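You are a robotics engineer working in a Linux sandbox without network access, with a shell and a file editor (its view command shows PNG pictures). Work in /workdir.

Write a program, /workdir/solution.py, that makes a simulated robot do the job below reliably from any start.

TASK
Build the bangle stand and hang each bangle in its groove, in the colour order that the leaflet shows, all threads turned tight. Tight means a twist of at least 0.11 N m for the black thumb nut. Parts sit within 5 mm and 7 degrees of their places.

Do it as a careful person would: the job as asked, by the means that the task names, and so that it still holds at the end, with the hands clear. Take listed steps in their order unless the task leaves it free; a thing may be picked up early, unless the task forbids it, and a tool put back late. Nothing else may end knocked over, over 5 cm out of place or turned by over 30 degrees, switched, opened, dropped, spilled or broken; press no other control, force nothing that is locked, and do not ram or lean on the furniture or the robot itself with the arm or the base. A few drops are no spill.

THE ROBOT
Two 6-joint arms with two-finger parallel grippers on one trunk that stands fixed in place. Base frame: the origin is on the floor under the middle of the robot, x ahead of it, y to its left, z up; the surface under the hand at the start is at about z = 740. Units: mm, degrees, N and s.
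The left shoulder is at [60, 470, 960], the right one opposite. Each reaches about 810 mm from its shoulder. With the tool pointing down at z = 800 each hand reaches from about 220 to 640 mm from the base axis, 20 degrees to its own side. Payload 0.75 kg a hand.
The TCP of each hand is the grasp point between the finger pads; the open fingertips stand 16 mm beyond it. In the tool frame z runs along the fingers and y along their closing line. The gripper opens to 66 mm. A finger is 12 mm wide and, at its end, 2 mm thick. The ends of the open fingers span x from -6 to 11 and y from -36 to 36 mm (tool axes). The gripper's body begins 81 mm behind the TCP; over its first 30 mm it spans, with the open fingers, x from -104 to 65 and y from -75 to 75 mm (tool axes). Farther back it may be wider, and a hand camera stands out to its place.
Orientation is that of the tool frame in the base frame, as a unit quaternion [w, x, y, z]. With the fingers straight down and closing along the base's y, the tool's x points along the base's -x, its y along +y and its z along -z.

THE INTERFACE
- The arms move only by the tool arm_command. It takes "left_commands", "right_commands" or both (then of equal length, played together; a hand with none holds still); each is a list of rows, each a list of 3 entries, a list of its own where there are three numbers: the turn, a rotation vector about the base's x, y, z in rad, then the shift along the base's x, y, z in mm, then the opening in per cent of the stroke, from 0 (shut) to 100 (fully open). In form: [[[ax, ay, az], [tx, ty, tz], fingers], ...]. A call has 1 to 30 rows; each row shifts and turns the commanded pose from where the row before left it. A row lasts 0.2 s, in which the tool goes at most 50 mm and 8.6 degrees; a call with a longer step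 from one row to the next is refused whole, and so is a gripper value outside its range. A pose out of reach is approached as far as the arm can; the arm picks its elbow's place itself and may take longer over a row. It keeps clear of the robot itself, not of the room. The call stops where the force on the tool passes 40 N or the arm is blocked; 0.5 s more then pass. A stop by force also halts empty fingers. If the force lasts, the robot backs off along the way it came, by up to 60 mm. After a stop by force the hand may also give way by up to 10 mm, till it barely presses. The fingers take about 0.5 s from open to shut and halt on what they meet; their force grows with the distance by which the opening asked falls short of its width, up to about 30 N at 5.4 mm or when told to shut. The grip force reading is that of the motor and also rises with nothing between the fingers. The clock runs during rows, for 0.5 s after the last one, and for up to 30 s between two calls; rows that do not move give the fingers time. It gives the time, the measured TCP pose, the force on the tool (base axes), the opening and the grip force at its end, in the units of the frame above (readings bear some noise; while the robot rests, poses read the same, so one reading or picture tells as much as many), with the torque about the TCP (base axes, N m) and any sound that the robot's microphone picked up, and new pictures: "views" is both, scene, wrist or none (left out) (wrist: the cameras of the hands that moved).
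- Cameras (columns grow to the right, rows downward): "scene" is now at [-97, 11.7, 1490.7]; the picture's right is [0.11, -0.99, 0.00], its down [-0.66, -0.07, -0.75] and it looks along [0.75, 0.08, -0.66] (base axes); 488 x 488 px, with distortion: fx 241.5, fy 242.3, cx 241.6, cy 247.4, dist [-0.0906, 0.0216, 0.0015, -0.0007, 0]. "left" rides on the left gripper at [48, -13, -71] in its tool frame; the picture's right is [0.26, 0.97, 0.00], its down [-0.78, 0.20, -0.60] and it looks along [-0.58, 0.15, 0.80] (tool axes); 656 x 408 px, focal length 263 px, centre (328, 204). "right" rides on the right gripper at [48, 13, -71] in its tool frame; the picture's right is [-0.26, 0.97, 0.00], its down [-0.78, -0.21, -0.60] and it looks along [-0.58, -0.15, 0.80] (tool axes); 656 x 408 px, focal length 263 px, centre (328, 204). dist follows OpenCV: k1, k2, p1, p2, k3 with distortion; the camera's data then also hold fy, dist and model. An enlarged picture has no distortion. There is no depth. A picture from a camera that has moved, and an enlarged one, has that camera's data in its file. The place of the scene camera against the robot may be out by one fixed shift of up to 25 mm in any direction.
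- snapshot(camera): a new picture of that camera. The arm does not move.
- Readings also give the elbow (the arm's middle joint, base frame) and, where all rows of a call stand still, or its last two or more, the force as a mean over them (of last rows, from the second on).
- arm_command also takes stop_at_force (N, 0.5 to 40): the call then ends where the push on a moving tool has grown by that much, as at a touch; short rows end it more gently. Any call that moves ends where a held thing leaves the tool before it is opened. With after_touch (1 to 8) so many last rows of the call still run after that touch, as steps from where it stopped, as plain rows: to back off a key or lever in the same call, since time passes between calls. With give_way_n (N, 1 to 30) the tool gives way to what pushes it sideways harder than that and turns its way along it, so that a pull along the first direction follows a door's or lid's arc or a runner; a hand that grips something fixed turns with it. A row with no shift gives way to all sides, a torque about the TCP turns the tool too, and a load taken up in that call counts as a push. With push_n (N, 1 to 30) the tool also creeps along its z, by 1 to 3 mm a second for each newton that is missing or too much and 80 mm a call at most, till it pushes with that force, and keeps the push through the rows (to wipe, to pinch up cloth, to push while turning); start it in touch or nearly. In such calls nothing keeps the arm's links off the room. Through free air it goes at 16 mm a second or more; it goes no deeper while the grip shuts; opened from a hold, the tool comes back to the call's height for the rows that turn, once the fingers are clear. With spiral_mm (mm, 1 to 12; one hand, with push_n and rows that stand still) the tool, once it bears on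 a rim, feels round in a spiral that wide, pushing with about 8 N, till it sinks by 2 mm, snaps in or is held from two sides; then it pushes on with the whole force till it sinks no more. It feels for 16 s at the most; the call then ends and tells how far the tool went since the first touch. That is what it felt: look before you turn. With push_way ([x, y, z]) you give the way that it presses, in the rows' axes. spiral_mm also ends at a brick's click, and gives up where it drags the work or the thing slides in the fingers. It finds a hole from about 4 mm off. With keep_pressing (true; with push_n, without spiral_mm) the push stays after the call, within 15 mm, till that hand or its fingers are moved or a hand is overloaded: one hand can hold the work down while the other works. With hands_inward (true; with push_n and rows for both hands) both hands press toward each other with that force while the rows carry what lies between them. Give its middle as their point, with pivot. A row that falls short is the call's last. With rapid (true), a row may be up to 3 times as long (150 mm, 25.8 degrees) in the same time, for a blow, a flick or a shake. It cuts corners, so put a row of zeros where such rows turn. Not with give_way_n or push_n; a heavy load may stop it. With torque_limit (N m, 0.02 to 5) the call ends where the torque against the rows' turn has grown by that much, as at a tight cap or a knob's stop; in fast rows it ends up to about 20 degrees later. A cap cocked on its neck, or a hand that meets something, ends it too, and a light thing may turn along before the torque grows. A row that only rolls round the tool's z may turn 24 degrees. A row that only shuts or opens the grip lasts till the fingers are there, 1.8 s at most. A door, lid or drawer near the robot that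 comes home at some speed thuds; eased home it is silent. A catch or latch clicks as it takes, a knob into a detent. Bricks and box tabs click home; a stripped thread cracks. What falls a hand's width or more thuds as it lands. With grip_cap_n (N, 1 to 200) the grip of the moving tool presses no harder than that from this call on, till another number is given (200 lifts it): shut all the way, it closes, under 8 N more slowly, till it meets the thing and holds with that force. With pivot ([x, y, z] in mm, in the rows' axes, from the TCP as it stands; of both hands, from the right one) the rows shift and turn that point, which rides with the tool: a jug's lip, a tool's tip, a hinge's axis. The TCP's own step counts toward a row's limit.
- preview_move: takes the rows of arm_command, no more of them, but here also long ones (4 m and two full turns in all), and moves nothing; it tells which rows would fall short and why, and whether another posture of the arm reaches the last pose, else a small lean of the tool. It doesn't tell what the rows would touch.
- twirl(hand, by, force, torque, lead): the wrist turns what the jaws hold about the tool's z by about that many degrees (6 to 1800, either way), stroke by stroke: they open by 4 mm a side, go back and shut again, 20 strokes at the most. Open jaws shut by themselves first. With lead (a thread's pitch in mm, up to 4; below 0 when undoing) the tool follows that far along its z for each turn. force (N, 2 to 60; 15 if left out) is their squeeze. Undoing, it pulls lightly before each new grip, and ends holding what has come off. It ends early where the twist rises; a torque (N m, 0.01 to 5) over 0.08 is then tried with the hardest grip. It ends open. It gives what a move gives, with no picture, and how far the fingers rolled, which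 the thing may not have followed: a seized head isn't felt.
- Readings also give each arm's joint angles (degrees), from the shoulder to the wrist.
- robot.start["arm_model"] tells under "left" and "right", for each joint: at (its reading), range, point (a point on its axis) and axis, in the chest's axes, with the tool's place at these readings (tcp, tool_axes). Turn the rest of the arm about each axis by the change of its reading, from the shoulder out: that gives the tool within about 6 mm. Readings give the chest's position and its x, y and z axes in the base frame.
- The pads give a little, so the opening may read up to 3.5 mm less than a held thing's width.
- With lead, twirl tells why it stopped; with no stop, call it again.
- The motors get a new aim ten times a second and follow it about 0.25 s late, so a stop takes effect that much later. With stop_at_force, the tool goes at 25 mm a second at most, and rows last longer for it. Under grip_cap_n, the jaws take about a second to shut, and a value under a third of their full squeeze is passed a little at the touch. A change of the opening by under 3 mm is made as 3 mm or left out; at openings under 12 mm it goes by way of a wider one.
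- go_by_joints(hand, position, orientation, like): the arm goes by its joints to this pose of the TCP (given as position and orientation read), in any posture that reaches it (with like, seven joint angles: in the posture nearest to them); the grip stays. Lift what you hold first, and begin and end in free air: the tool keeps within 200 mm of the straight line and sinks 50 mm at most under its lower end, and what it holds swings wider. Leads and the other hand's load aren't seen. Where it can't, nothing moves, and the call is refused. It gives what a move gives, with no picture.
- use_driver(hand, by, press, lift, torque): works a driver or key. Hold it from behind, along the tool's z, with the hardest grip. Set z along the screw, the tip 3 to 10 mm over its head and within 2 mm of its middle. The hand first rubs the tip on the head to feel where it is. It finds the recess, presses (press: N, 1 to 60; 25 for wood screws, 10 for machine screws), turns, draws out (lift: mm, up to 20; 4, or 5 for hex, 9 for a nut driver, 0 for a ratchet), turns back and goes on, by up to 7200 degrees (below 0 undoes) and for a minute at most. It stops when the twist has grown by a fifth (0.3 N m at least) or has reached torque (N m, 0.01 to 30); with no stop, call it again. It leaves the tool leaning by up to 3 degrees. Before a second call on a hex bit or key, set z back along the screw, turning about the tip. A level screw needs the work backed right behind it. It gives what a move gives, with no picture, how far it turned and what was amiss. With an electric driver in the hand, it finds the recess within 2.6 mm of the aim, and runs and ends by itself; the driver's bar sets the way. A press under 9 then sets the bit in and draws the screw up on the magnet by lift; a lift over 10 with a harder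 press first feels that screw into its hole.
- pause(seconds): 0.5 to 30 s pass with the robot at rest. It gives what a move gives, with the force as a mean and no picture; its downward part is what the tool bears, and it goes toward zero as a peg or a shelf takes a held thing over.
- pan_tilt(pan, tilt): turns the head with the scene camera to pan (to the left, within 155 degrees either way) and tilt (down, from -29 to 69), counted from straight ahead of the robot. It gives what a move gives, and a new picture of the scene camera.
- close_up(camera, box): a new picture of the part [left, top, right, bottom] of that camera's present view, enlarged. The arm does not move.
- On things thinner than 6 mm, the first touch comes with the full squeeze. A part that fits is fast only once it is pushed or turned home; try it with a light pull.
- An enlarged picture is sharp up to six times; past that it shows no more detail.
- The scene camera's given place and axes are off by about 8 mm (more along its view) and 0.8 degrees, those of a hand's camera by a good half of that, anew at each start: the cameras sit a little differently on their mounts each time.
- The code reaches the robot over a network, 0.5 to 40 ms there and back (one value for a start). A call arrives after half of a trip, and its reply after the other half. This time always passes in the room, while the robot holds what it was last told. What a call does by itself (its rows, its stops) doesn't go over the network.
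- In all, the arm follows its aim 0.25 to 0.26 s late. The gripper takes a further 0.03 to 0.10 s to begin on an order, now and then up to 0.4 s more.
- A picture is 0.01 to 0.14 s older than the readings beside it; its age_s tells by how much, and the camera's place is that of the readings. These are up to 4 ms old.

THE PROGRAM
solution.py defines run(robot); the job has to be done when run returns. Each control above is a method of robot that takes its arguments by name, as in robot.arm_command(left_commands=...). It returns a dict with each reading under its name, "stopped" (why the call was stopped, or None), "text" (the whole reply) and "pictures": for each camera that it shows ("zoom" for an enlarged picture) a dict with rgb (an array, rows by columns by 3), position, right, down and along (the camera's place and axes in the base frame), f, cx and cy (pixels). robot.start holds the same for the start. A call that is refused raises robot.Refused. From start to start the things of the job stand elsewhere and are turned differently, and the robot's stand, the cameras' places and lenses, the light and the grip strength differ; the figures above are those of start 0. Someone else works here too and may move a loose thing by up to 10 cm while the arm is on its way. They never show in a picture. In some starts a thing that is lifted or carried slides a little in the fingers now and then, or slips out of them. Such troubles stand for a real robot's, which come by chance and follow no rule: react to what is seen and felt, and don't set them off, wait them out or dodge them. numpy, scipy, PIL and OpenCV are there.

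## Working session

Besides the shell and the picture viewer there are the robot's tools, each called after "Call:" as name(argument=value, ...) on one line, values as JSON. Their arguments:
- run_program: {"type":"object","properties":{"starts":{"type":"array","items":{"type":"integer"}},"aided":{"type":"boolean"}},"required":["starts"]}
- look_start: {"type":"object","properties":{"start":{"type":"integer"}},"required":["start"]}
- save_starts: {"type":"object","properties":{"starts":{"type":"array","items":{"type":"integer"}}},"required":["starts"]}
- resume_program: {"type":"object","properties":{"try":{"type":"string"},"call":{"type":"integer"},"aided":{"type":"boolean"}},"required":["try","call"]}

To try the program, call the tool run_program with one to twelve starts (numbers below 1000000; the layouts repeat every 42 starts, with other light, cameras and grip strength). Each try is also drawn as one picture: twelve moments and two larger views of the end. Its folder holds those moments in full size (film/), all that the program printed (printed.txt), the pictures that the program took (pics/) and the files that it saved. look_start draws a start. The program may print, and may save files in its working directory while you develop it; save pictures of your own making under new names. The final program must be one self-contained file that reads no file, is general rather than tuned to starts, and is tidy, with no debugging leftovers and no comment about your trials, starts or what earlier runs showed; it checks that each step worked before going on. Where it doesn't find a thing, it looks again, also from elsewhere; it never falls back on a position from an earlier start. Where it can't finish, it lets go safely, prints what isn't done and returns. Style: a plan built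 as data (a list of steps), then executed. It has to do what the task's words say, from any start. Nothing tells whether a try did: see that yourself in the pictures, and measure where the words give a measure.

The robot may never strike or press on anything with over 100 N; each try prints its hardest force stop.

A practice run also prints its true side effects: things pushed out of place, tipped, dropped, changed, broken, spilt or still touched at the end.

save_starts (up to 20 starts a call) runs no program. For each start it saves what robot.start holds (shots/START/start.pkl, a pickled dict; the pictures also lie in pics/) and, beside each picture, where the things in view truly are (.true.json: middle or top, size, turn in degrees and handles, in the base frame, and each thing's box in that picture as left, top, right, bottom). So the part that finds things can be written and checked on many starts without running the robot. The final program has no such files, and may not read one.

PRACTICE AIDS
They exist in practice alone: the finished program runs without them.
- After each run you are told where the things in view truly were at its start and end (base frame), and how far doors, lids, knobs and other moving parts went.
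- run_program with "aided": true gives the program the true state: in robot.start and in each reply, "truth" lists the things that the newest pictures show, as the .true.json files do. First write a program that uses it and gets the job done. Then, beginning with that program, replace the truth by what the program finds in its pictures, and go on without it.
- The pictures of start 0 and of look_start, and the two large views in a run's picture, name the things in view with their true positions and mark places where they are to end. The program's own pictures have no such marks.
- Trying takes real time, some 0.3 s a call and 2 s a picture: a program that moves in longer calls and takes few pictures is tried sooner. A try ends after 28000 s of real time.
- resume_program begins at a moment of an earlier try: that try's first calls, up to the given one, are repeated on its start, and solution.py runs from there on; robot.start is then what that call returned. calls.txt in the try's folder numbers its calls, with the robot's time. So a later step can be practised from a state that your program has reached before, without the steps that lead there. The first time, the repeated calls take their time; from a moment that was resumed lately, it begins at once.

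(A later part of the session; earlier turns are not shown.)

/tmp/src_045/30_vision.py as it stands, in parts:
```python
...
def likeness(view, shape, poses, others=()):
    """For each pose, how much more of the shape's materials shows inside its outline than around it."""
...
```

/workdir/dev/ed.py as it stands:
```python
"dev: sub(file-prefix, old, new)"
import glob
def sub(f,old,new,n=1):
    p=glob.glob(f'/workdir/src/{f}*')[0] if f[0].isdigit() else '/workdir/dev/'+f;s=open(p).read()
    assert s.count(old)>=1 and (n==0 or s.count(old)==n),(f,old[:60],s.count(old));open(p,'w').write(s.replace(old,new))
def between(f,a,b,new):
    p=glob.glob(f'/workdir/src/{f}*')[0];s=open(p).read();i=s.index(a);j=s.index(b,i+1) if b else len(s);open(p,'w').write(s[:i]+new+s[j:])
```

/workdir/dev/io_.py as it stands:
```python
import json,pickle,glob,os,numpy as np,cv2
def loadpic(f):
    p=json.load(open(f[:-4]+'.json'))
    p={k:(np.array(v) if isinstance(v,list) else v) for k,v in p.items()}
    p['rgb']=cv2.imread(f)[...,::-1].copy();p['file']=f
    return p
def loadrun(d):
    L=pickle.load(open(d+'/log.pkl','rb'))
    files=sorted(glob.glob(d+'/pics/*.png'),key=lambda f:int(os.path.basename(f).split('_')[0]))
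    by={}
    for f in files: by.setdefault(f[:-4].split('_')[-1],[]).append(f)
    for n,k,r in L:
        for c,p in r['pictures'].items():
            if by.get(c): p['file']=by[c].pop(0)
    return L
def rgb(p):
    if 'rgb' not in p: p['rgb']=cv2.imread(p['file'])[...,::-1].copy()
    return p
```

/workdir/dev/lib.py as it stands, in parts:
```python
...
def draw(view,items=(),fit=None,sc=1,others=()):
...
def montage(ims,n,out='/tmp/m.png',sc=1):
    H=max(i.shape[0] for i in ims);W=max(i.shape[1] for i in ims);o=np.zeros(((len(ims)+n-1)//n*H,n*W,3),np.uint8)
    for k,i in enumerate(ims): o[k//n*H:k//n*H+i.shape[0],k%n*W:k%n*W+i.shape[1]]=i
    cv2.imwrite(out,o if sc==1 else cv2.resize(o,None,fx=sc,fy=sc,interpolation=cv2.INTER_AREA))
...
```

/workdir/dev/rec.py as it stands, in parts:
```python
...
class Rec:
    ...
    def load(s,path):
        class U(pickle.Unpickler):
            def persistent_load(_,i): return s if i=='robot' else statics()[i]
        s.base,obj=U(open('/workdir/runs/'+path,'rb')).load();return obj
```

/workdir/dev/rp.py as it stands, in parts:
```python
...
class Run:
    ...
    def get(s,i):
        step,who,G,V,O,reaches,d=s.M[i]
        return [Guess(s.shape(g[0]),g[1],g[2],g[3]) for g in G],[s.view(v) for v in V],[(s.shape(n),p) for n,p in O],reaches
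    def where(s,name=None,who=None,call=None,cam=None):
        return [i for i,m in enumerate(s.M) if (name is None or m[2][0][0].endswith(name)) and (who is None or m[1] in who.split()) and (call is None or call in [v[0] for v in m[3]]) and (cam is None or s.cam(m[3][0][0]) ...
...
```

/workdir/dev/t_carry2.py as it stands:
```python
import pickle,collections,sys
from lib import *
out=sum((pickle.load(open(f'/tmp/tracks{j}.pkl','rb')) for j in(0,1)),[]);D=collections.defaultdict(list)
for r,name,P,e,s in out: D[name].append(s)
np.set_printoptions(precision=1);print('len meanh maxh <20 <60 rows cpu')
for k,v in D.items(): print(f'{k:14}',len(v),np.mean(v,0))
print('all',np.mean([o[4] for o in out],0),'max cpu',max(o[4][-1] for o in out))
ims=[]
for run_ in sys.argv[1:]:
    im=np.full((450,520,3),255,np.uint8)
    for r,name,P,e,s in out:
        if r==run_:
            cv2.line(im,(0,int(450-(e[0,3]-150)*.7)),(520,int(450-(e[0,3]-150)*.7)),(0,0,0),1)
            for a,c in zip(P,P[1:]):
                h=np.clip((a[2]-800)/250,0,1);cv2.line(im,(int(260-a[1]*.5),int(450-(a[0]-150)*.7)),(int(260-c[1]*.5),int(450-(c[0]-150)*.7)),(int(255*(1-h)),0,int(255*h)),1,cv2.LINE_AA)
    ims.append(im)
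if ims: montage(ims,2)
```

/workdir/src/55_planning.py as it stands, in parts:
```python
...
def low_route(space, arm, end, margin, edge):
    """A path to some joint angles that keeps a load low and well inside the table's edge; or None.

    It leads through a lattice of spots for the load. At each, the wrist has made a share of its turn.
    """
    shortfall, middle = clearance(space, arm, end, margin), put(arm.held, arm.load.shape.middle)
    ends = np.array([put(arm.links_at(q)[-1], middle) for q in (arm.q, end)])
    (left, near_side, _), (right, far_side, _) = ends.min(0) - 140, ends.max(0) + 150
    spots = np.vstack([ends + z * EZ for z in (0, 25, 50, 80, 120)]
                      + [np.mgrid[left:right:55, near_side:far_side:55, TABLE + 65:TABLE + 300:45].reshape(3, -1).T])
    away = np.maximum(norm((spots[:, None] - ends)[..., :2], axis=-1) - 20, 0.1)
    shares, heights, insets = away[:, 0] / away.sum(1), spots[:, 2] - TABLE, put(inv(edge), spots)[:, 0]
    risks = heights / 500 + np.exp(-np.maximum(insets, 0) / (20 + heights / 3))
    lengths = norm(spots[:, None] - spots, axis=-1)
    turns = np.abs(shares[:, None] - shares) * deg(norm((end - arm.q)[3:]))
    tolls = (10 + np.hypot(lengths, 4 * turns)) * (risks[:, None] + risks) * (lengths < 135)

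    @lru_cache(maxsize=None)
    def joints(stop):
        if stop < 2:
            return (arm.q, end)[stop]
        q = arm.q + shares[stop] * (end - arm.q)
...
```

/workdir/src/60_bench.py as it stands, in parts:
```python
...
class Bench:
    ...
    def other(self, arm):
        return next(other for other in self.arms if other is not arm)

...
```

View /tmp/m.png

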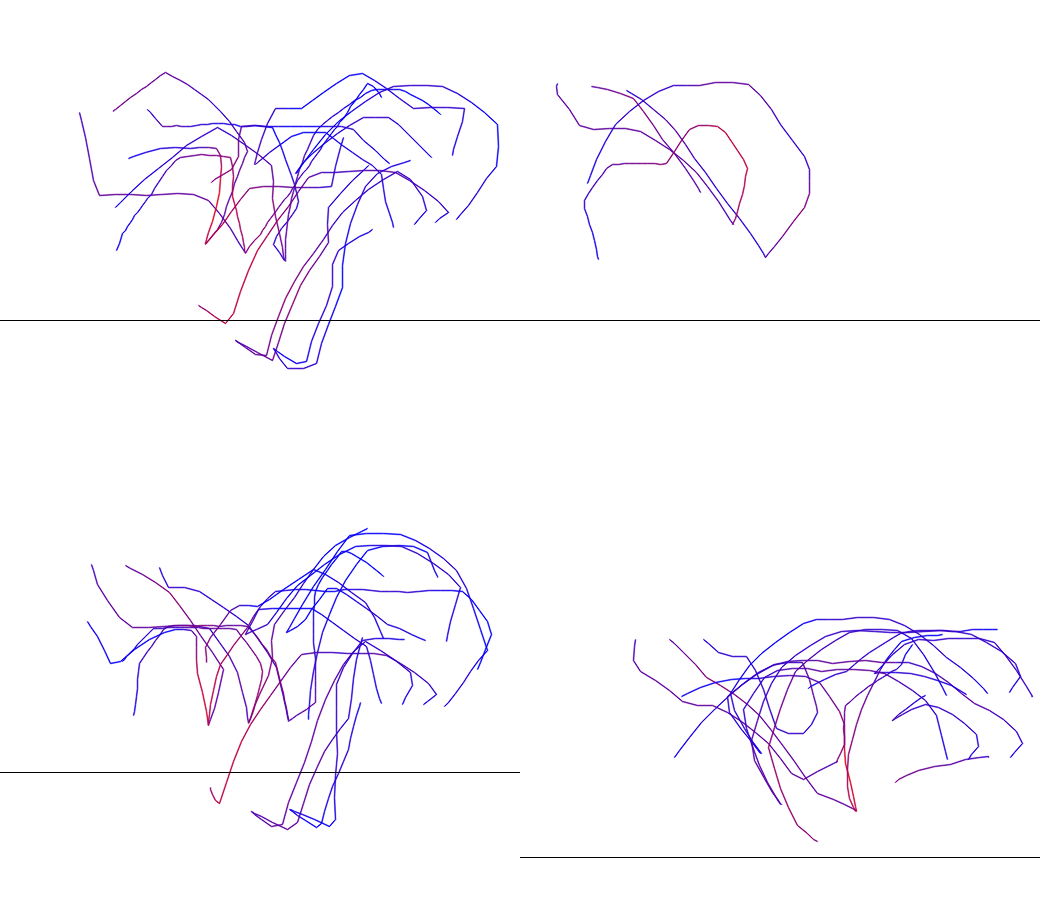

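```bash
cd /workdir; cat > dev/e1.py <<'EOF'
from ed import *
sub('55','''    risks = heights / 500 + np.exp(-np.maximum(insets, 0) / (20 + heights / 3))
''','''    reaches = np.min([norm((spots - other.shoulder)[:, :2], axis=1) for other in arm.arms], axis=0)
    risks = heights / 500 + np.exp(-np.maximum(insets, 0) / (20 + heights / 3)) + np.exp((reaches - 740) / 50)
''')
sub('55','''keeps a load low and well inside the table's edge; or None.''','''keeps a load low, well inside the table's edge and within easy reach; or None.''')
sub('55','''    (left, near_side, _), (right, far_side, _) = ends.min(0) - 140, ends.max(0) + 150
    spots = np.vstack([ends + z * EZ for z in (0, 25, 50, 80, 120)]
                      + [np.mgrid[left:right:55, near_side:far_side:55, TABLE + 65:TABLE + 300:45].reshape(3, -1).T])
''','''    low, high = ends.min(0) - 140, ends.max(0) + 150
    lattice = np.mgrid[low[0]:high[0]:55, low[1]:high[1]:55, TABLE + 65:TABLE + 300:45].reshape(3, -1).T
    spots = np.vstack([ends + z * EZ for z in (0, 25, 50, 80, 120)] + [lattice])
''')
EOF
/tmp/py e1.py; (timeout 550 /tmp/py t_carry.py 0 & timeout 550 /tmp/py t_carry.py 1; wait); /tmp/py t_carry2.py 365 367 350 338 | tail -1; for s in 338 343 376; do echo == $s; cat runs/045_start$s/printed.txt | cut -c1-170 | head -20; done; head -c 1500 runs/045_start338/log.txt; cat dev/trial.py | head -80
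```

```text
none 338 middle roll
all [443.1 132.2 175.6  32.1  44.4  20.    0.5] max cpu 1.3721364430000023
== 338
put the middle roll: the left arm fell short of where it was sent
put the middle roll: the long roll is no longer where it was
put the middle roll: the long roll is nowhere to be seen
put the top roll: the short roll is no longer where it was
put the low nut: the right arm has no clear way to [ 349. -244.  805.]
real 2546
== 343
set the foot where both arms reach it: the left arm was stopped: stopped in row 6 (left ha
set the foot where both arms reach it: the left arm was stopped: stopped in row 5 (left ha
put the middle nut: the nut does not go in
real 3382
== 376
put the top roll: the left hand closed to 0 mm instead of 31
real 2446
== 0 take the hands out of the view (call 0, sim 0, real 0, cpu 1)
== 1 find the foot (call 2, sim 5, real 5, cpu 1)
== 2 find the parts (call 4, sim 5, real 8, cpu 1)
    12   identify long roll [355.0, 215.0, 760.0] 2.08
    12 find long roll [420.0, 220.0, 748.0] ([353.4, 210.6, 764.0], [0.0, -0.0, 1.0])
    14   identify long roll [275.0, 175.0, 760.0] 1.73
    14 find long roll [420.0, 220.0, 748.0] ([276.5, 173.2, 759.4], [-0.5, 0.0, 0.9])
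    16   identify short roll [445.0, 200.0, 760.0] 2.1
    16 find short roll [420.0, 220.0, 748.0] ([440.8, 196.9, 764.3], [0.0, 0.0, 1.0])
    18   identify nut [527.5, -327.9, 754.2] 1.91
    18 find nut [433.5, -373.9, 748.0] ([528.6, -325.9, 756.6], [0.0, -0.0, 1.0])
    20   identify nut [350.5, -239.9, 754.2] 1.97
    20 find nut [433.5, -373.9, 748.0] ([356.4, -241.0, 748.2], [0.0, 0.0, 1.0])
    22   identify nut [514.5, -266.9, 754.2] 1.82
    22 find nut [433.5, -373.9, 748.0] ([515.1, -264.2, 756.0], [-0.0, -0.0, 1.0])
== 3 calibrate the left arm (call 23, sim 5, real 117, cpu 22)
    24 travel left [387.1, 35.6, 1010.0] tilt 0 q [53, 45, 29, 0, 106, -1] off [-0.3, 0.5, 0.5]
    31 sight left True 1.0 245 chg [27.9, 4.8] res [[2.1, 0.3]]
    32 travel left [446.3, 76.4, 960.0] tilt 12 q [38, 50, 32, 16, 99, -78] off [0.7, 0.9, 2.2]
    34 sight left True 1.0 266 chg [4.8, 0.7] res [[0.4, 0.1]]
    35 travel left [392.5, 28.1, 900.0] tilt 30 q [48, 30, 83, 9, 40, -8] off [2.1, -0.2, -3.6]
    37 sight left True 1.0 239 chg "dev: runs the plan with logging"
import sys,os,time,pickle,traceback;sys.path.insert(0,'/workdir/dev')
os.environ['OMP_NUM_THREADS']=os.environ['OPENBLAS_NUM_THREADS']='1'
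import lib
from lib import *
from rec import Rec
cv2.setNumThreads(1)
S={'rb':None,'n':0,'step':'','matches':[]}
def say(*a): print(f"  {S['rb'].calls():4d}",*a,flush=True)
def r1(v): return np.round(np.asarray(v,float),1).tolist()
def name_of(shape): return next((n for n,k in KINDS.items() if k.shape is shape),None) or next((n for n in('FULL_HOLDER','TRAY','POST_HOLDER','RACK','SIGN_HOLDER','LEAFLET') if getattr(lib,n) is shape),'?')
def wrapm(cls,name):
    def deco(f):
        old=getattr(cls,name);setattr(cls,name,lambda *a,**k:f(old,*a,**k))
    return deco
@wrapm(View,'__init__')
def _(old,self,p,pose,white): old(self,p,pose,white);self.call=S['rb'].calls();self.meta=({k:p[k] for k in('f','cx','cy')},white)
@wrapm(lib,'match')
def _(old,guesses,views,others=(),reaches=(12,6,3,2)):
    d=old(guesses,views,others,reaches);S['last']=guesses[0].all=(guesses,views,others,d)
    S['matches'].append((S['step'],next(n for n in (sys._getframe(i).f_code.co_name for i in range(2,9)) if n not in('fit','<listcomp>','_','<lambda>','<genexpr>','best_fit','best_with')),[(name_of(g.shape),g.start,g.doubt,g.about,g.pose,g.share,g.count) for g in guesses],[(v.call,v.meta,v.pose,v.slack,np.packbits(v.blind[::4,::4])) for v in views],[(name_of(s),p) for s,p in others if name_of(s)!='?'],reaches,d))
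    return d
def overlay(tag):
    guesses,views,others,d=S['last'];ims=[]
    for v,m in zip(views,d):
        items=[(g.shape,m@g.pose) for g in guesses];ims.append(cv2.resize(draw(v,items,others=[(s,m@p) for s,p in others]),None,fx=408/v.size[1],fy=408/v.size[1],interpolation=cv2.INTER_AREA))
    cv2.imwrite(f"o{S['rb'].calls():04d}_{tag}.jpg",np.hstack(ims),[1,88])
@wrapm(Bench,'measure')
def _(old,self,arm,part,pose,name,doubt):
    g,d=old(self,arm,part,pose,name,doubt);G,_,_,D=S['last']=g.all;T=self.target(name);rel=inv(T)@likest(part.kind,g.pose,T)
    say('measure',[(round(float(x.share),2),int(x.count)) for x in G],'chg',r1(apart(g.pose,pose)),'at',r1(rel[:3,3]),r1(deg(rotvec(rel))),'drift',[r1(norm(put(m,g.about)-g.about)) for m in D],'par',r1(apart(G[1].pose,G[1].start)));overlay(name.replace(' ','_'));return g,d
@wrapm(Bench,'sight_part')
def _(old,self,arm,part):
    P=part.pose;seen=old(self,arm,part);G,V,O,D=S['last'];g=Guess(part.shape,seen,EXACT).fit(V,O,(2,))
    say('sight_part',r1(put(seen,part.shape.middle)-put(P,part.shape.middle)),r1(apart(seen,P)[1]),round(g.share,2),g.count);overlay('take');return seen
@wrapm(Bench,'find')
def _(old,self,part,cam,c,reach):
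    r=old(self,part,cam,c,reach);say('find',part.name,r1(c),r and (r1(part.pose[:3,3]),r1(part.pose[2,:3])));return r
@wrapm(Bench,'identify')
def _(old,self,part,view,spot,reach,starts=()):
    r=old(self,part,view,spot,reach,starts);say('  identify',part.name,r1(spot),round(r[0],2));return r
@wrapm(Bench,'locate_foot')
def _(old,self,expected=None):
    P=self.foot.pose;old(self,expected);g=S['last'][0][0]
    if self.foot.pose is not P or g.share<.6: say('foot',r1(self.foot.pose[:2,3]),r1(yaw_of(self.foot.pose[:3,0])),round(g.share,2),'vs expected',r1(apart(self.foot.pose,P if expected is None else expected)))
@wrapm(Arm,'sight')
def _(old,self,*a):
    P=self.pose;ok=old(self,*a);g=S['last'][0][0];res=[]
    for q,rd,m,i in self.sights:
        c,_=self.camera_slopes(q,rd);res.append(r1(apart(m,c)))
    say('sight',self.hand,ok,round(g.share,2),g.count,'chg',r1(apart(P,self.pose)),'res',res if len(res)==8 else res[-1:]);return ok
@wrapm(Arm,'settle')
def _(old,self,pose,point=None,**k):
    c=S['rb'].calls();local=np.zeros(3) if point is None else put(inv(pose),point);m0=twist(pose@inv(self.pose),put(self.pose,local))
    ok=old(self,pose,point,**k);m=twist(pose@inv(self.pose),put(self.pose,local))
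    if S['rb'].calls()>c: say('settle',r1(-m0[3:]),'->',r1(-m[3:]),r1(deg(norm(m[:3]))),'n',S['rb'].calls()-c,'' if ok else 'NO')
    return ok
@wrapm(Arm,'go')
def _(old,self,free=True,**o):
    if self.load and free and not o and len(self.rows)>=10 and S.get('drop') and S['step'] not in S['dropped'] and S['step'].startswith('put'):
        S['dropped'].add(S['step']);fam=self.load.name.split()[-1];k=int(S['rng'].integers(3,min(28,len(self.rows)-2)))
        at=self.pose[:3,3]+np.sum([x[1] for x in self.rows[:k]],0)
        if S['rng'].random()<S['drop'].get(fam,0) and at[0]>S['bench'].edge[0,3]+50:
            rows=self.rows[:k]+[[a,b,100*min(66,self.width+8)/66] for a,b,c in self.rows[k:k+2]];self.rows=[]
            S['rb'].arm_command(**{self.hand+'_commands':rows});rp=S['rb'].arm_command(**{self.hand+'_commands':[[[0,0,0],[0,0,0],0]]})
            for a in self.arms: a.read(rp)
            self.command=self.sent=self.aim(self.q,0);raise Stopped(f'DROP {self.load.name} at {at.round()}')
    r=old(self,free,**o)
    if o.get('rapid') and not free: say('stroke w',self.width,'off',r1((self.pose-self.links_at(S['end']) [-1])[:3,3]))
    return r
@wrapm(lib,'stroke')
def _(old,arm,tools,**o):
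    c=len(S['rb'].log);r=old(arm,tools,**o);say('stroke',len(tools),round(float(r[0]),2),bool(r[1]),[x[2].get('stopped')[:70] for x in S['rb'].log[c:] if x[2].get('stopped') and 'torque' not in x[2]['stopped']]);return r
@wrapm(Arm,'follow')
def _(old,self,path,rapid=False): S['end']=path[-1];return old(self,path,rapid)
@wrapm(Arm,'grip')
def _(old,self,*a): w=old(self,*a);say('grip',w);return w
@wrapm(Bench,'travel')
def _(old,self,arm,pose,*a):
    t=time.process_time();old(self,arm,pose,*a);say('travel',arm.hand,r1(pose[:3,3]),'tilt',round(angle_between(pose[:3,2],-EZ)),'q',deg(arm.q).round().astype(int).tolist(),'off',r1((arm.pose-pose)[:3,3]))
```

```bash
cd /workdir; sed -n '/put the middle roll/,/put the top nut/p' runs/045_start338/log.txt | grep -v "settle\|sight \|identify" | cut -c1-190 | head -70
```

```text
== 11 put the middle roll in its place (call 335, sim 304, real 601, cpu 51)
Trying to put the middle roll in its place: the left arm fell short of where it was sent
   339 travel left [256.3, 211.7, 796.7] tilt 53 q [35, 24, 151, 152, 55, 147] off [-1.9, -4.7, -1.3]
Trying to put the middle roll in its place: the long roll is no longer where it was
   343 travel left [290.0, 440.0, 1060.0] tilt 0 q [6, -19, 111, 5, 91, 9] off [-9.5, -1.6, -4.5]
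   344 travel right [290.0, -430.0, 1060.0] tilt 0 q [7, -21, 112, 2, 87, 8] off [-0.9, -2.0, -3.6]
   349 find long roll [276.5, 173.2, 759.4] False
   350 travel left [261.4, 211.2, 987.2] tilt 1 q [47, 1, 103, 4, 80, -2] off [-2.1, 1.0, -3.2]
   353 find long roll [276.5, 173.2, 759.4] False
   354 travel left [290.0, 440.0, 1060.0] tilt 0 q [6, -18, 109, 4, 92, 8] off [-2.1, -2.6, 1.1]
   357 find long roll [340.7, 130.0, 740.0] False
   359 find long roll [340.7, 390.0, 740.0] False
   360 find long roll [340.7, -130.0, 740.0] False
   361 find long roll [590.7, 130.0, 740.0] False
   363 find long roll [590.7, 390.0, 740.0] False
   364 find long roll [590.7, -130.0, 740.0] False
   365 find long roll [340.7, -390.0, 740.0] False
   366 find long roll [590.7, -390.0, 740.0] False
   367 travel left [323.9, 167.3, 987.2] tilt 1 q [44, 15, 85, 4, 84, -2] off [0.3, 2.6, -2.0]
   370 find long roll [340.7, 130.0, 740.0] False
   371 travel left [290.0, 440.0, 1060.0] tilt 0 q [6, -17, 108, 4, 92, 8] off [-0.5, -2.5, 0.5]
   372 travel left [306.6, 412.5, 987.2] tilt 1 q [11, -10, 116, 4, 79, -2] off [0.7, -0.9, -1.1]
   374 find long roll [340.7, 390.0, 740.0] False
   375 travel left [290.0, 440.0, 1060.0] tilt 0 q [6, -17, 109, 4, 92, 8] off [-1.5, -0.7, -0.0]
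   376 travel right [312.5, -181.1, 1054.8] tilt 1 q [46, 6, 83, 2, 89, -2] off [-0.9, -0.3, -0.3]
   377 find long roll [340.7, -130.0, 740.0] False
   378 travel right [290.0, -430.0, 1060.0] tilt 0 q [7, -21, 111, 2, 87, 8] off [1.7, 1.1, 1.7]
   379 travel left [528.1, 183.2, 976.7] tilt 9 q [29, 44, 37, 4, 92, -1] off [1.2, 1.5, 4.4]
   380 find long roll [590.7, 130.0, 740.0] False
   381 travel left [290.0, 440.0, 1060.0] tilt 0 q [6, -17, 109, 4, 92, 7] off [1.0, -1.8, -1.0]
   382 travel left [554.2, 408.5, 987.2] tilt 1 q [6, 40, 44, 4, 101, -1] off [-2.3, -1.2, 0.4]
   383 find long roll [590.7, 390.0, 740.0] False
   384 travel left [290.0, 440.0, 1060.0] tilt 0 q [6, -17, 108, 4, 92, 8] off [0.6, -0.4, -0.1]
   385 travel right [528.1, -183.3, 976.7] tilt 9 q [29, 37, 51, 2, 80, -1] off [-0.1, -1.3, 2.8]
   386 find long roll [590.7, -130.0, 740.0] False
   387 travel right [290.0, -430.0, 1060.0] tilt 0 q [8, -21, 112, 2, 87, 8] off [-0.1, 2.7, 1.3]
Trying to put the middle roll in its place: the long roll is nowhere to be seen
   393 find long roll [276.5, 173.2, 759.4] False
   394 travel left [261.4, 211.2, 987.2] tilt 1 q [46, 2, 103, 4, 80, -2] off [0.9, 0.9, -2.9]
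   397 find long roll [276.5, 173.2, 759.4] False
   398 travel left [290.0, 440.0, 1060.0] tilt 0 q [6, -17, 108, 4, 92, 7] off [0.2, -1.4, 1.8]
   401 find long roll [340.7, 130.0, 740.0] False
   403 find long roll [340.7, 390.0, 740.0] False
   404 find long roll [340.7, -130.0, 740.0] False
   405 find long roll [590.7, 130.0, 740.0] False
   406 find long roll [590.7, 390.0, 740.0] False
   407 find long roll [590.7, -130.0, 740.0] False
   408 find long roll [340.7, -390.0, 740.0] False
   409 find long roll [590.7, -390.0, 740.0] False
   410 travel left [323.9, 167.3, 987.2] tilt 1 q [44, 15, 84, 4, 85, -2] off [0.5, 2.1, -1.9]
   412 find long roll [340.7, 130.0, 740.0] ([275.3, 174.3, 760.0], [-0.3, 0.0, 0.9])
   413 travel right [286.1, -388.7, 1036.3] tilt 44 q [-16, -26, 131, 47, 77, -101] off [-1.1, -0.1, -1.3]
   416 travel left [264.0, 213.1, 800.7] tilt 44 q [32, 17, 145, 125, 35, -3] off [0.4, -3.2, 1.7]
   417 sight_part [1.7, 1.0, -0.9] 0.9 0.92 174
   424 grip 31.3
   428 travel left [271.6, -144.6, 994.0] tilt 40 q [68, 40, 51, -3, 53, -169] off [1.5, 0.6, 0.8]
   432 measure [(0.85, 317), (0.7, 185)] chg [5.1, 0.3] at [-2.6, 5.7, 64.0] [0.0, 0.2, -0.5] drift [0.7, 0.3, 1.2] par [0.1, 0.5]
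   439 measure [(0.83, 303), (0.72, 164)] chg [0.8, 0.2] at [-0.7, 0.1, 48.2] [-0.1, 0.2, -0.3] drift [1.1, 0.4, 1.1] par [0.1, 0.2]
   451 measure [(0.83, 303), (0.78, 126)] chg [0.5, 0.2] at [-0.7, -0.8, 29.9] [-0.5, -0.4, 0.3] drift [1.0, 0.3, 0.9] par [0.1, 0.1]
   466 measure [(0.84, 311), (0.94, 96)] chg [0.3, 0.1] at [0.1, -0.3, -0.1] [0.0, 0.1, 0.4] drift [1.0, 0.2, 0.8] par [0.1, 0.6]
   471 measure [(0.86, 450), (0.82, 134)] chg [0.4, 0.7] at [0.1, -0.3, -0.2] [-0.1, 0.1, 0.3] drift [1.0, 0.1, 0.7] par [0.0, 0.3]
   472 travel left [286.1, 159.3, 1036.3] tilt 44 q [38, -11, 118, 42, 45, -57] off [-1.8, -0.9, 2.5]
   475 travel right [263.0, -129.6, 972.5] tilt 25 q [66, 18, 86, -18, 89, -50] off [-0.1, -3.2, 0.6]
   476 sight_part [-0.5, 0.5, -2.9] 0.6 0.93 118
   482 grip 31.3
   485 travel right [343.5, -107.7, 945.9] tilt 25 q [58, 32, 70, -19, 89, -58] off [0.4, 0.3, -0.8]
   489 measure [(0.74, 207), (0.81, 252)] chg [3.2, 1.5] at [-1.8, 1.3, 66.4] [0.1, -1.7, -0.2] drift [1.2, 0.1, 0.2] par [0.3, 0.3]
   495 measure [(0.74, 202), (0.77, 168)] chg [0.2, 0.1] at [-0.4, -0.1, 46.5] [0.1, -0.1, -0.1] drift [1.2, 0.1, 0.4] par [0.2, 0.1]
   508 measure [(0.74, 205), (0.73, 135)] chg [0.2, 0.2] at [0.5, 0.5, 33.4] [0.1, 0.1, 0.1] drift [1.2, 0.2, 0.3] par [0.1, 0.2]
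   518 measure [(0.73, 182), (0.75, 58)] chg [0.4, 0.4] at [-0.0, -0.2, -0.3] [-0.1, -0.1, 0.2] drift [1.4, 0.3, 0.4] par [0.1, 0.4]
```

```bash
cd /workdir; sed -n '/set the foot/,/put the sign/p' runs/045_start343/log.txt | cut -c1-230 | head -50; sed -n '/put the middle nut/,/turn the middle nut/p' runs/045_start343/log.txt | grep -v "sight \|identify" | cut -c1-190 | head -40
```

```text
== 5 set the foot where both arms reach it (call 80, sim 100, real 269, cpu 48)
    83   identify nut [454.0, -166.0, 754.8] 0.0
    83 find nut [564.0, -198.0, 748.0] False
    84 travel right [535.9, -227.8, 987.2] tilt 1 q [27, 29, 64, -2, 90, 0] off [-5.2, -2.6, -2.8]
    86   identify nut [645.0, -231.0, 754.8] 1.85
    86 find nut [564.0, -198.0, 748.0] ([644.8, -223.6, 757.0], [-0.0, 0.0, 1.0])
    87 travel right [290.0, -430.0, 1060.0] tilt 0 q [8, -30, 119, -2, 93, 9] off [0.5, 2.1, 0.7]
    90   identify nut [631.0, -241.0, 754.8] 0.0
    91   identify nut [454.0, -166.0, 754.8] 0.0
    91 find nut [564.0, -198.0, 748.0] False
    92 travel right [535.9, -227.8, 987.2] tilt 1 q [27, 29, 62, -2, 91, 0] off [-0.3, -2.1, 0.5]
    93 find nut [564.0, -198.0, 748.0] False
    94 travel right [290.0, -430.0, 1060.0] tilt 0 q [8, -30, 119, -2, 93, 8] off [1.7, 2.0, -0.1]
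    96   identify nut [524.1, 6.0, 754.8] 0.81
    97   identify nut [609.1, -18.0, 754.8] 0.98
    98   identify nut [573.1, -8.0, 754.8] 0.92
    99   identify nut [630.1, -241.0, 754.8] 0.0
    99 find nut [498.1, -130.0, 740.0] False
   100 find nut [748.1, -130.0, 740.0] False
   101 find nut [498.1, -390.0, 740.0] False
   102 find nut [748.1, -390.0, 740.0] False
   104   identify nut [526.1, 5.0, 754.8] 1.01
   105   identify nut [579.1, -11.0, 754.8] 0.89
   105 find nut [498.1, 130.0, 740.0] False
   107   identify nut [604.1, -18.0, 754.8] 0.94
   108   identify nut [591.3, 15.8, 774.8] 0.0
   108 find nut [748.1, 130.0, 740.0] False
   110   identify nut [587.1, 294.0, 754.8] 0.89
   110 find nut [498.1, 390.0, 740.0] False
   112   identify nut [729.1, 367.0, 754.8] 0.0
   113   identify nut [598.1, 296.0, 751.0] 0.91
   114   identify nut [887.1, 521.0, 754.8] 0.0
   114 find nut [748.1, 390.0, 740.0] False
   115 travel right [475.7, -164.2, 987.2] tilt 1 q [38, 26, 68, -2, 89, 0] off [-0.3, 1.2, -0.6]
   116 find nut [498.1, -130.0, 740.0] False
   117 travel right [290.0, -430.0, 1060.0] tilt 0 q [8, -31, 119, -2, 92, 8] off [-0.1, 0.8, -0.6]
   118 travel right [645.2, -195.0, 959.0] tilt 19 q [25, 42, 48, -2, 73, 0] off [2.1, -2.3, 2.6]
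   120   identify nut [714.1, -243.0, 754.8] 2.73
   120 find nut [748.1, -130.0, 740.0] ([716.6, -243.2, 749.3], [0.0, 1.0, -0.0])
   121 slide left [-96.6, -2.9, 10.4] to [520.1, 178.4] 179.5 11
   122 travel right [290.0, -430.0, 1060.0] tilt 0 q [8, -30, 119, -2, 92, 8] off [1.6, 2.3, -1.1]
   123 travel left [631.4, 208.3, 813.4] tilt 30 q [30, 45, 74, -15, 34, 26] off [0.7, 1.3, 1.9]
   129 settle [-1.2, -0.1, 0.9] -> [-0.1, -0.8, -0.1] 1.0 n 3 
   132 settle [-1.6, -1.2, 1.3] -> [-0.1, -0.4, 1.2] 0.8 n 2 
   133 grip 46.8
   135 foot [626.1, 112.0] -109.3 0.99 vs expected [13.3, 9.8]
Trying to set the foot where both arms reach it: the left arm was stopped: stopped in row 6 (left hand): the held thing left the tool; the commanded pose is now the measured one
   139 foot [619.7, 116.2] -114.9 1.0 vs expected [7.6, 5.5]
   140 slide left [-96.6, -2.9, 10.4] to [509.7, 166.2] 177.6 11
   141 travel left [637.3, 214.5, 813.4] tilt 30 q [28, 44, 74, -4, 33, 6] off [2.6, -1.9, 11.6]
== 15 put the middle nut in its place (call 743, sim 809, real 1483, cpu 161)
   744 travel left [349.9, 337.1, 1036.3] tilt 44 q [10, -26, 130, 41, 58, -71] off [2.0, -2.7, 6.6]
   747 travel right [632.6, -227.6, 812.6] tilt 10 q [23, 49, 63, -3, 58, -167] off [0.1, -1.4, -0.9]
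   748 sight_part [-3.6, -0.2, 1.6] 0.2 0.54 40
   751 settle [-0.0, -2.8, -1.8] -> [-0.8, -0.5, -0.7] 0.6 n 2 
   754 settle [1.1, -1.5, -0.3] -> [0.6, 0.1, -0.4] 0.5 n 2 
   755 grip 20.4
   758 travel right [522.8, -367.3, 790.3] tilt 10 q [11, 37, 89, -2, 65, 4] off [-0.7, 1.4, 2.3]
   763 travel right [544.2, -384.3, 797.0] tilt 30 q [2, 50, 68, 14, 89, 31] off [0.0, 2.2, 2.8]
   764 sight_part [-2.2, -0.3, 0.5] 23.9 0.89 55
   765 travel right [510.1, -373.1, 805.8] tilt 11 q [8, 24, 110, 8, 37, -38] off [1.6, 0.4, -0.6]
   766 sight_part [0.3, 1.6, 1.2] 23.4 0.84 72
   767 travel right [509.1, -396.4, 798.8] tilt 30 q [-5, 28, 110, 42, 47, 67] off [-2.3, 1.6, 0.5]
   768 sight_part [-1.9, 0.7, -2.4] 21.7 0.8 50
   770 travel right [508.4, -357.9, 804.2] tilt 8 q [16, 28, 104, -13, 47, -103] off [1.3, -2.0, -0.9]
   771 sight_part [1.1, 2.0, 3.1] 14.0 0.77 47
   775 settle [0.6, 2.9, -2.1] -> [-0.4, -0.1, 0.7] 0.7 n 3 
   777 grip 21.6
   780 travel right [449.0, 72.0, 938.8] tilt 30 q [59, 41, 57, -15, 56, -152] off [-0.2, -2.6, 0.8]
   784 measure [(0.63, 32), (0.89, 229)] chg [0.6, 0.2] at [-2.5, -0.8, 32.1] [-0.2, -0.1, -0.0] drift [0.6, 0.3, 0.3] par [0.4, 0.2]
   787 settle [1.7, 1.2, 4.4] -> [0.4, -0.2, 0.3] 0.2 n 2 
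   790 measure [(0.7, 38), (0.88, 208)] chg [0.4, 0.0] at [0.4, -0.4, 13.8] [-0.1, 0.5, 0.0] drift [0.4, 0.3, 0.4] par [0.2, 0.6]
   792 settle [0.5, 0.3, 1.3] -> [-0.1, 0.2, 0.5] 0.5 n 2 
   796 settle [-0.1, 0.1, 7.0] -> [0.9, 1.6, 2.7] 0.3 n 4 NO
   800 settle [-2.4, -0.4, -5.8] -> [0.7, 0.8, 4.7] 0.3 n 3 NO
   803 measure [(0.68, 26), (0.88, 219)] chg [1.8, 0.3] at [0.4, -0.3, 20.5] [0.1, 0.0, -0.0] drift [0.6, 0.2, 0.3] par [0.2, 0.2]
   809 settle [0.3, 0.3, 8.0] -> [1.0, 2.3, 1.5] 0.4 n 6 NO
   813 settle [0.9, 2.2, 8.0] -> [1.1, 1.8, 4.0] 0.5 n 4 NO
   815 settle [-1.7, -2.0, -3.6] -> [-0.6, -0.6, 0.1] 0.5 n 1 
   818 measure [(0.82, 31), (0.89, 204)] chg [1.3, 0.2] at [-1.3, 0.1, 15.4] [0.1, 0.4, -0.0] drift [0.4, 0.3, 0.4] par [0.3, 0.2]
   822 settle [-0.4, -2.2, 2.8] -> [-0.2, 0.3, -0.3] 0.1 n 4 
   826 settle [-0.2, 0.2, 6.2] -> [1.4, 3.2, 5.6] 1.0 n 4 NO
   828 settle [-0.9, -1.3, -2.4] -> [-0.4, -0.5, -0.0] 0.4 n 1 
   831 measure [(0.76, 32), (0.87, 196)] chg [0.7, 0.8] at [-0.3, 0.3, 13.2] [-0.6, 0.1, 0.0] drift [0.3, 0.1, 0.2] par [0.1, 0.1]
   832 settle [-0.1, 0.5, 0.7] -> [0.0, 0.0, 0.7] 0.6 n 1 
   836 settle [0.0, -0.0, 7.2] -> [1.2, 1.9, 4.9] 1.2 n 4 NO
   838 settle [-1.5, -0.8, -2.1] -> [-0.3, 0.1, 0.8] 0.1 n 1 
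   841 measure [(0.82, 30), (0.88, 206)] chg [0.7, 0.2] at [0.1, 0.2, 15.3] [-0.2, -0.2, -0.0] drift [0.4, 0.1, 0.5] par [0.3, 0.1]
   847 settle [0.7, -0.0, 2.8] -> [0.6, 0.8, 2.3] 0.1 n 6 NO
   851 settle [0.6, 0.8, 8.8] -> [0.6, 2.1, 5.6] 0.3 n 4 NO
```

```bash
cd /workdir; sed -n '/put the middle roll/,/put the top nut/p' runs/045_start338/log.txt | head -22 | cut -c1-200; sed -n '/put the top roll/,/put the top nut/p' runs/045_start338/log.txt | grep -v "settle\|sight " | head -16 | cut -c1-200; cat dev/rp.py; cat > dev/t1.py <<'EOF'
from rp import *
R=Run('045_start338')
L=pickle.load(open(R.dir+'/log.pkl','rb'))
for i in (335,336,337): print(L[i][0],len(L[i][1].get('left_commands',[])),L[i][2]['text'][:500] if 'text' in L[i][2] else '')
EOF
/tmp/py t1.py
```

```text
== 11 put the middle roll in its place (call 335, sim 304, real 601, cpu 51)
Trying to put the middle roll in its place: the left arm fell short of where it was sent
   339 travel left [256.3, 211.7, 796.7] tilt 53 q [35, 24, 151, 152, 55, 147] off [-1.9, -4.7, -1.3]
   340   identify long roll [276.5, 173.2, 759.4] 0.73
Trying to put the middle roll in its place: the long roll is no longer where it was
   343 travel left [290.0, 440.0, 1060.0] tilt 0 q [6, -19, 111, 5, 91, 9] off [-9.5, -1.6, -4.5]
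   344 travel right [290.0, -430.0, 1060.0] tilt 0 q [7, -21, 112, 2, 87, 8] off [-0.9, -2.0, -3.6]
   347   identify long roll [276.5, 175.7, 760.0] 1.72
   348   identify long roll [284.0, 300.7, 760.0] 0.49
   349   identify long roll [266.5, 48.2, 760.0] 0.51
   349 find long roll [276.5, 173.2, 759.4] False
   350 travel left [261.4, 211.2, 987.2] tilt 1 q [47, 1, 103, 4, 80, -2] off [-2.1, 1.0, -3.2]
   352   identify long roll [276.5, 173.2, 760.0] 1.62
   353   identify long roll [276.5, 295.7, 760.0] 0.56
   353 find long roll [276.5, 173.2, 759.4] False
   354 travel left [290.0, 440.0, 1060.0] tilt 0 q [6, -18, 109, 4, 92, 8] off [-2.1, -2.6, 1.1]
   356   identify long roll [275.7, 175.0, 760.0] 1.69
   357   identify long roll [265.7, 50.0, 760.0] 0.51
   357 find long roll [340.7, 130.0, 740.0] False
   359   identify long roll [298.2, 305.0, 760.0] 0.46
   359 find long roll [340.7, 390.0, 740.0] False
   360 find long roll [340.7, -130.0, 740.0] False
== 12 put the top roll in its place (call 523, sim 508, real 959, cpu 94)
   524 travel right [286.1, -388.7, 1036.3] tilt 44 q [-16, -26, 131, 48, 77, -101] off [0.1, 2.4, 1.1]
   527 travel left [432.0, 232.8, 808.1] tilt 45 q [14, 30, 112, 80, 43, -124] off [1.3, 1.4, 2.4]
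   528   identify short roll [440.8, 196.9, 764.3] 0.0
Trying to put the top roll in its place: the short roll is no longer where it was
   530 travel left [290.0, 440.0, 1060.0] tilt 0 q [6, -17, 109, 4, 92, 7] off [-3.3, -0.4, -3.1]
   531 travel right [290.0, -430.0, 1060.0] tilt 0 q [7, -20, 112, 2, 87, 8] off [0.5, 0.7, -3.9]
   534   identify short roll [358.3, 219.4, 760.0] 2.03
   534 find short roll [440.8, 196.9, 764.3] ([358.2, 217.8, 763.2], [0.0, -0.0, 1.0])
   535 travel right [286.1, -388.7, 1036.3] tilt 44 q [-16, -26, 131, 47, 77, -100] off [0.3, 1.6, 0.8]
   538 travel left [349.4, 254.6, 806.3] tilt 46 q [14, 22, 131, 94, 43, -142] off [1.7, -0.7, 1.4]
   539   identify short roll [358.2, 217.8, 763.2] 1.71
   539 sight_part [0.2, 1.0, -0.4] 1.4 0.82 133
   545 grip 31.3
   548 travel left [273.3, -147.6, 996.9] tilt 45 q [69, 37, 57, -6, 45, 14] off [2.8, 1.1, 7.4]
   552 measure [(0.79, 216), (0.72, 197)] chg [0.5, 0.5] at [-3.2, 0.8, 71.8] [0.5, 0.5, 0.0] drift [1.0, 0.6, 0.8] par [0.1, 0.5]
"dev: replay of the matches of a real run"
import sys,pickle;sys.path.insert(0,'/workdir/dev')
import lib
from lib import *
from io_ import *
class Run:
    def __init__(s,name):
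        s.dir='/workdir/runs/'+name;s.L=loadrun(s.dir);s.M=pickle.load(open(s.dir+'/matches.pkl','rb'))
        s.base=min([v[0] for m in s.M for v in m[3]] or [0]);s.base=0 if s.base<len(s.L) and s.base<10 else s.find_base()
    def find_base(s):
        import re
        return int(re.search(r'\(call (\d+)',open(s.dir+('/log.txt' if int(s.dir.split('runs/')[1][:3])>36 else '/printed.txt')).read()).group(1))
    def pic(s,call):
        return rgb(dict(next(iter(s.L[call-s.base][2]['pictures'].values()))))
    def cam(s,call): return s.L[call-s.base][1]['camera']
    def view(s,v):
        call,(meta,white),pose,slack,blind=v;V=View(s.pic(call),pose,white);V.slack=slack;V.call=call;V.cam=s.cam(call)
        h,w=V.blind[::4,::4].shape;V.blind=cv2.resize(np.unpackbits(blind)[:h*w].reshape(h,w),tuple(V.size),interpolation=cv2.INTER_NEAREST);return V
    def shape(s,n): return FOOT if n=='FOOT_FACE' else KINDS[n].shape if n in KINDS else getattr(lib,n)
    def get(s,i):
        step,who,G,V,O,reaches,d=s.M[i]
        return [Guess(s.shape(g[0]),g[1],g[2],g[3]) for g in G],[s.view(v) for v in V],[(s.shape(n),p) for n,p in O],reaches
    def where(s,name=None,who=None,call=None,cam=None):
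        return [i for i,m in enumerate(s.M) if (name is None or m[2][0][0].endswith(name)) and (who is None or m[1] in who.split()) and (call is None or call in [v[0] for v in m[3]]) and (cam is None or s.cam(m[3][0][0]) in cam)]
    def truth(s,call,name):
        for n,k,r in s.L[call-s.base::-1]:
            t=r.get('truth');t=t.get('things',t) if isinstance(t,dict) else t
            f=[x for x in t or [] if name in x['name']]
            if f: return f
    def mark(s,i):
        from rec import Rec
        class R: start={};Refused=Exception
        rb=Rec(R());return rb.load(s.dir.split('runs/')[1]+f'/mark_{i}.pkl')
def show(G,V,O,D=None,H=408):
    return np.hstack([cv2.resize(draw(v,[(g.shape,m@g.pose) for g in G],others=[(s,m@p) for s,p in O]),None,fx=H/v.size[1],fy=H/v.size[1],interpolation=cv2.INTER_AREA) for v,m in zip(V,D or [IDENTITY]*len(V))])
def found(G,v,O,reach,D=IDENTITY,sc=1,only=None):
    im=cv2.resize(np.clip(v.image,0,255).astype(np.uint8)[...,::-1],None,fx=sc,fy=sc,interpolation=cv2.INTER_CUBIC)
    for n,p,k,f,nn,o in traces(G,v,D,O,reach):
        if only is not None and n!=only: continue
        for a,b,kk in zip(v.project(put(D@G[n].pose,p)),f,k):
            a,b=(tuple(np.round(((x+.5)*sc-.5)*8).astype(int)) for x in (a,b));c=[(0,0,255),(255,0,0),(0,255,0)][kk];cv2.line(im,a,b,c,1,cv2.LINE_AA,3);cv2.circle(im,b,10,c,-1,cv2.LINE_AA,3)
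    return im
close_up 0 5.07 times; it has an f, cx and cy of its own
arm_command 30 t: 311.9
left_position: [261.8, 217.9, 880.7]
left_orientation: [-0.036, -0.362, 0.799, -0.48]
left_contact_force: [-1.8, 1.1, 0.2]
left_moment: [0.05, 0.0, 0.0]
left_width: 46.5
left_gripper_force: 0.0
left_joint angles: [33.0, -1.9, 0.0, 157.8, 127.9, 40.1, -38.8]
left_elbow: [101.2, 442.9, 1262.1]
right_position: [310.5, -393.3, 1038.6]
right_orientation: [0.325, -0.545, 0.742, 0.217]
right_contact_force: [-0.4, -0.8, -0.9]
right_moment: [0.0, 0.01, 0.0]
right_width: 66.0
right_gripper_force:
arm_command 29 t: 314.7
left_position: [289.0, 214.3, 859.9]
left_orientation: [0.31, 0.779, -0.395, 0.375]
left_contact_force: [12.0, 8.3, 3.3]
left_moment: [0.65, -0.03, -2.63]
left_width: 46.5
left_gripper_force: 0.0
left_joint angles: [31.9, 7.2, 0.0, 154.8, 136.2, 44.3, 27.2]
left_elbow: [141.9, 419.2, 1250.0]
left hand out of reach, approached as far as the arm can: row 11 (row 11: the arm would meet the robot's body; short by 1.0 mm and 4.0 degrees)
right_position: [310.5, -393.3, 1038.6]
right_orientat
```

```bash
cd /workdir; cat > dev/t1.py <<'EOF'
from rp import *
R=Run('045_start338');ims=[]
for call in (14,340,347,352,370,396,412):
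    I=R.where(name='roll',call=call)
    if not I: print('no',call);continue
    i=max(I,key=lambda i:R.M[i][2][0][5]*R.M[i][2][0][6]);G,V,O,re=R.get(i);P=R.M[i][2][0][4]
    print(call,R.M[i][2][0][5:],[round(float(likeness(V[0],KINDS[f'{s} roll'].shape,[P],O)[0]),2) for s in('long','short')],P[:3,3].round())
    ims.append(cv2.resize(draw(V[0],[(G[0].shape,P)],others=O),(520,400),interpolation=cv2.INTER_AREA))
montage(ims[:6],3)
EOF
/tmp/py t1.py; sed -n 254,346p src/30_vision.py
```

```text
14 (np.float64(0.6548672566371682), np.int64(178)) [0.81, 0.73] [277. 173. 759.]
340 (np.float64(0.4875), np.int64(59)) [0.26, 0.22] [274. 172. 759.]
347 (np.float64(0.6457399103139013), np.int64(172)) [0.82, 0.74] [277. 173. 759.]
352 (np.float64(0.872093023255814), np.int64(169)) [0.66, 0.68] [276. 174. 760.]
370 (np.float64(0.09036144578313253), np.int64(16)) [0.2, 0.15] [261.  48. 756.]
396 (np.float64(0.8902439024390244), np.int64(179)) [0.66, 0.69] [276. 174. 760.]
412 (np.float64(0.9252336448598131), np.int64(198)) [0.69, 0.69] [275. 174. 760.]
def evidence(view, skin, others, distance):
    """A map of a skin's material: 1 where it shows, 0 where it does not, between where known things may hide it."""
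    shown, hidden = skin.material(view.image) & (view.blind == 0), view.blind > 0
    grey, size = view.image.mean(-1), int(min(36 * view.f / distance, 250))
    if skin.material is is_black:     # it has to stand out from the shadows
        shown &= grey < 0.48 * cv2.blur(cv2.morphologyEx(grey, cv2.MORPH_CLOSE, np.ones((size, size))), (size, size))
    if skin.material is is_white:     # on a white table, only its lit half stands out
        shown &= grey > 1.08 * cv2.morphologyEx(grey, cv2.MORPH_OPEN, np.ones((size // 2, size // 2)))
    for shape, pose in others:
        if shape.skins and view.depth(put(pose, shape.corners)).min() > 20:
            hidden |= mask_of(shape.solids, pose, view.project, view.size) > 0
            for theirs in shape.skins:
                if theirs.material is skin.material:
                    shown &= cv2.dilate(mask_of(theirs.solids, pose, view.project, view.size), np.ones((5, 5))) == 0
    return np.where(shown, 1.8 if skin.material is is_white else 1.0, 0.4 * hidden).astype(np.float32)


def templates(shape, pose, view, centre, step):
    """For each skin, its picture on the level plane through centre, less a band around the whole shape."""
    half = int(np.abs(view.onto(put(pose, shape.corners), centre[2]) - centre).max().clip(0, 300) / step) + 7
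    masks = [mask_of(skin.solids, pose, lambda points: (view.onto(points, centre[2]) - centre)[:, :2] / step + half,
                     [2 * half + 1] * 2) for skin in shape.skins]
    whole = np.bitwise_or.reduce(masks)
    band = cv2.dilate(whole, cv2.getStructuringElement(cv2.MORPH_ELLIPSE, (9, 9))) - whole
    insides = [mask * (np.sum(masks, axis=0) == 1) for mask in masks]
    areas = np.array([max(inside.sum(), 1) for inside in insides], float)
    return [(np.sqrt(area) / np.sqrt(areas).sum() * (inside / area - band / max(band.sum(), 1))).astype(np.float32)
            for inside, area in zip(insides, areas)]


def likeness(view, shape, poses, others=()):
    """For each pose, how much more of the shape's materials shows inside its outline than around it."""
    maps, scores = [evidence(view, skin, others, view.depth(poses[0][:3, 3])) for skin in shape.skins], []
    for pose in poses:
        centre = put(pose, shape.middle)
        patterns = templates(shape, pose, view, centre, 1.0)
        pixels = view.project(plane_points(level(centre), len(patterns[0]) // 2, 1.0))
        scores.append(sum((sample(image, pixels) * pattern).sum() for image, pattern in zip(maps, patterns)))
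    return np.array(scores)


def darkness(view, shape, pose, shifts):
    """For each shift of a shape, how much darker the picture is in its hole than around it; None if it shows none."""
    marks = shape.skins[0].marks
    lips = put(pose, marks(put(inv(pose), view.eye))[:, :3]) if marks else []
    if not len(lips):
        return None
    rings = (shifts[:, None] + lips.mean(0) + size * (lips - lips.mean(0)) for size in (0.5, 1.8))
    inside, around = (sample(view.image, view.project(ring)).mean(-1) for ring in rings)
    return 1 - np.minimum(np.median(inside, axis=1) / np.maximum(np.percentile(around, 20, axis=1), 1), 1)


def hollowness(view, shape, pose):
    """Above zero if the picture is dark where the shape has a hole, and below if it is not."""
    dark = darkness(view, shape, pose, np.zeros((1, 3)))
    return 0.0 if dark is None else dark[0] - 0.2


def onto_hole(view, shape, pose, reach):
    """The pose shifted on the level, within reach, so that the shape's hole lies on the darkest spot."""
    shifts = plane_points(IDENTITY, reach, 1.0).reshape(-1, 3)
    dark = darkness(view, shape, pose, shifts)
    return pose if dark is None else shift(*shifts[dark.argmax()]) @ pose


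def search(view, shape, rests, centre, reach, others=(), count=3):
    """Where a shape may lie on the level through centre and within reach of it: its poses, likest first.

    A rest is a way to lie, as a pose over the support and the turns about the vertical that are worth trying.
    """
    maps = [evidence(view, skin, others, norm(centre - view.eye)) for skin in shape.skins]
    step, peaks = float(np.clip(shape.radius / 20, 1, 2.5)), []
    for rest, yaws in rests:
        middle = put(rest, shape.middle)
        tiles = int(reach * np.ptp(put(rest, shape.corners)[:, 2]) / (9 * norm(centre - view.eye))) + 1
        half = reach / tiles
        border = int(1.5 * shape.radius / step) + 8
        for x, y in product(np.linspace(half - reach, reach - half, tiles), repeat=2):
            spot = centre + [x, y, middle[2]]
            points = plane_points(level(spot), half + border * step, step)
            pixels, inner = view.project(points), np.s_[border:-border, border:-border]
            plans = [np.where(view.shows(pixels, 0), sample(image, pixels), np.float32(0.4)) for image in maps]
            if max(plan.max() for plan in plans) < 0.9:
                continue
            poses = [level(spot, yaw) @ shift(*-middle) @ rest for yaw in yaws]
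            scores = np.array([sum(cv2.filter2D(plan, -1, pattern)[inner] for plan, pattern
                                   in zip(plans, templates(shape, pose, view, spot, step))) for pose in poses])
            best = scores.max(0)
            for row, column in np.argwhere((best > 0.2) & (best == cv2.dilate(best, np.ones((15, 15))))):
                pose = shift(*points[inner][row, column] - spot) @ poses[scores[:, row, column].argmax()]
                peaks.append((float(best[row, column]), pose))
    return [pose for _, pose in sorted(peaks, key=first, reverse=True)[:count]]
```

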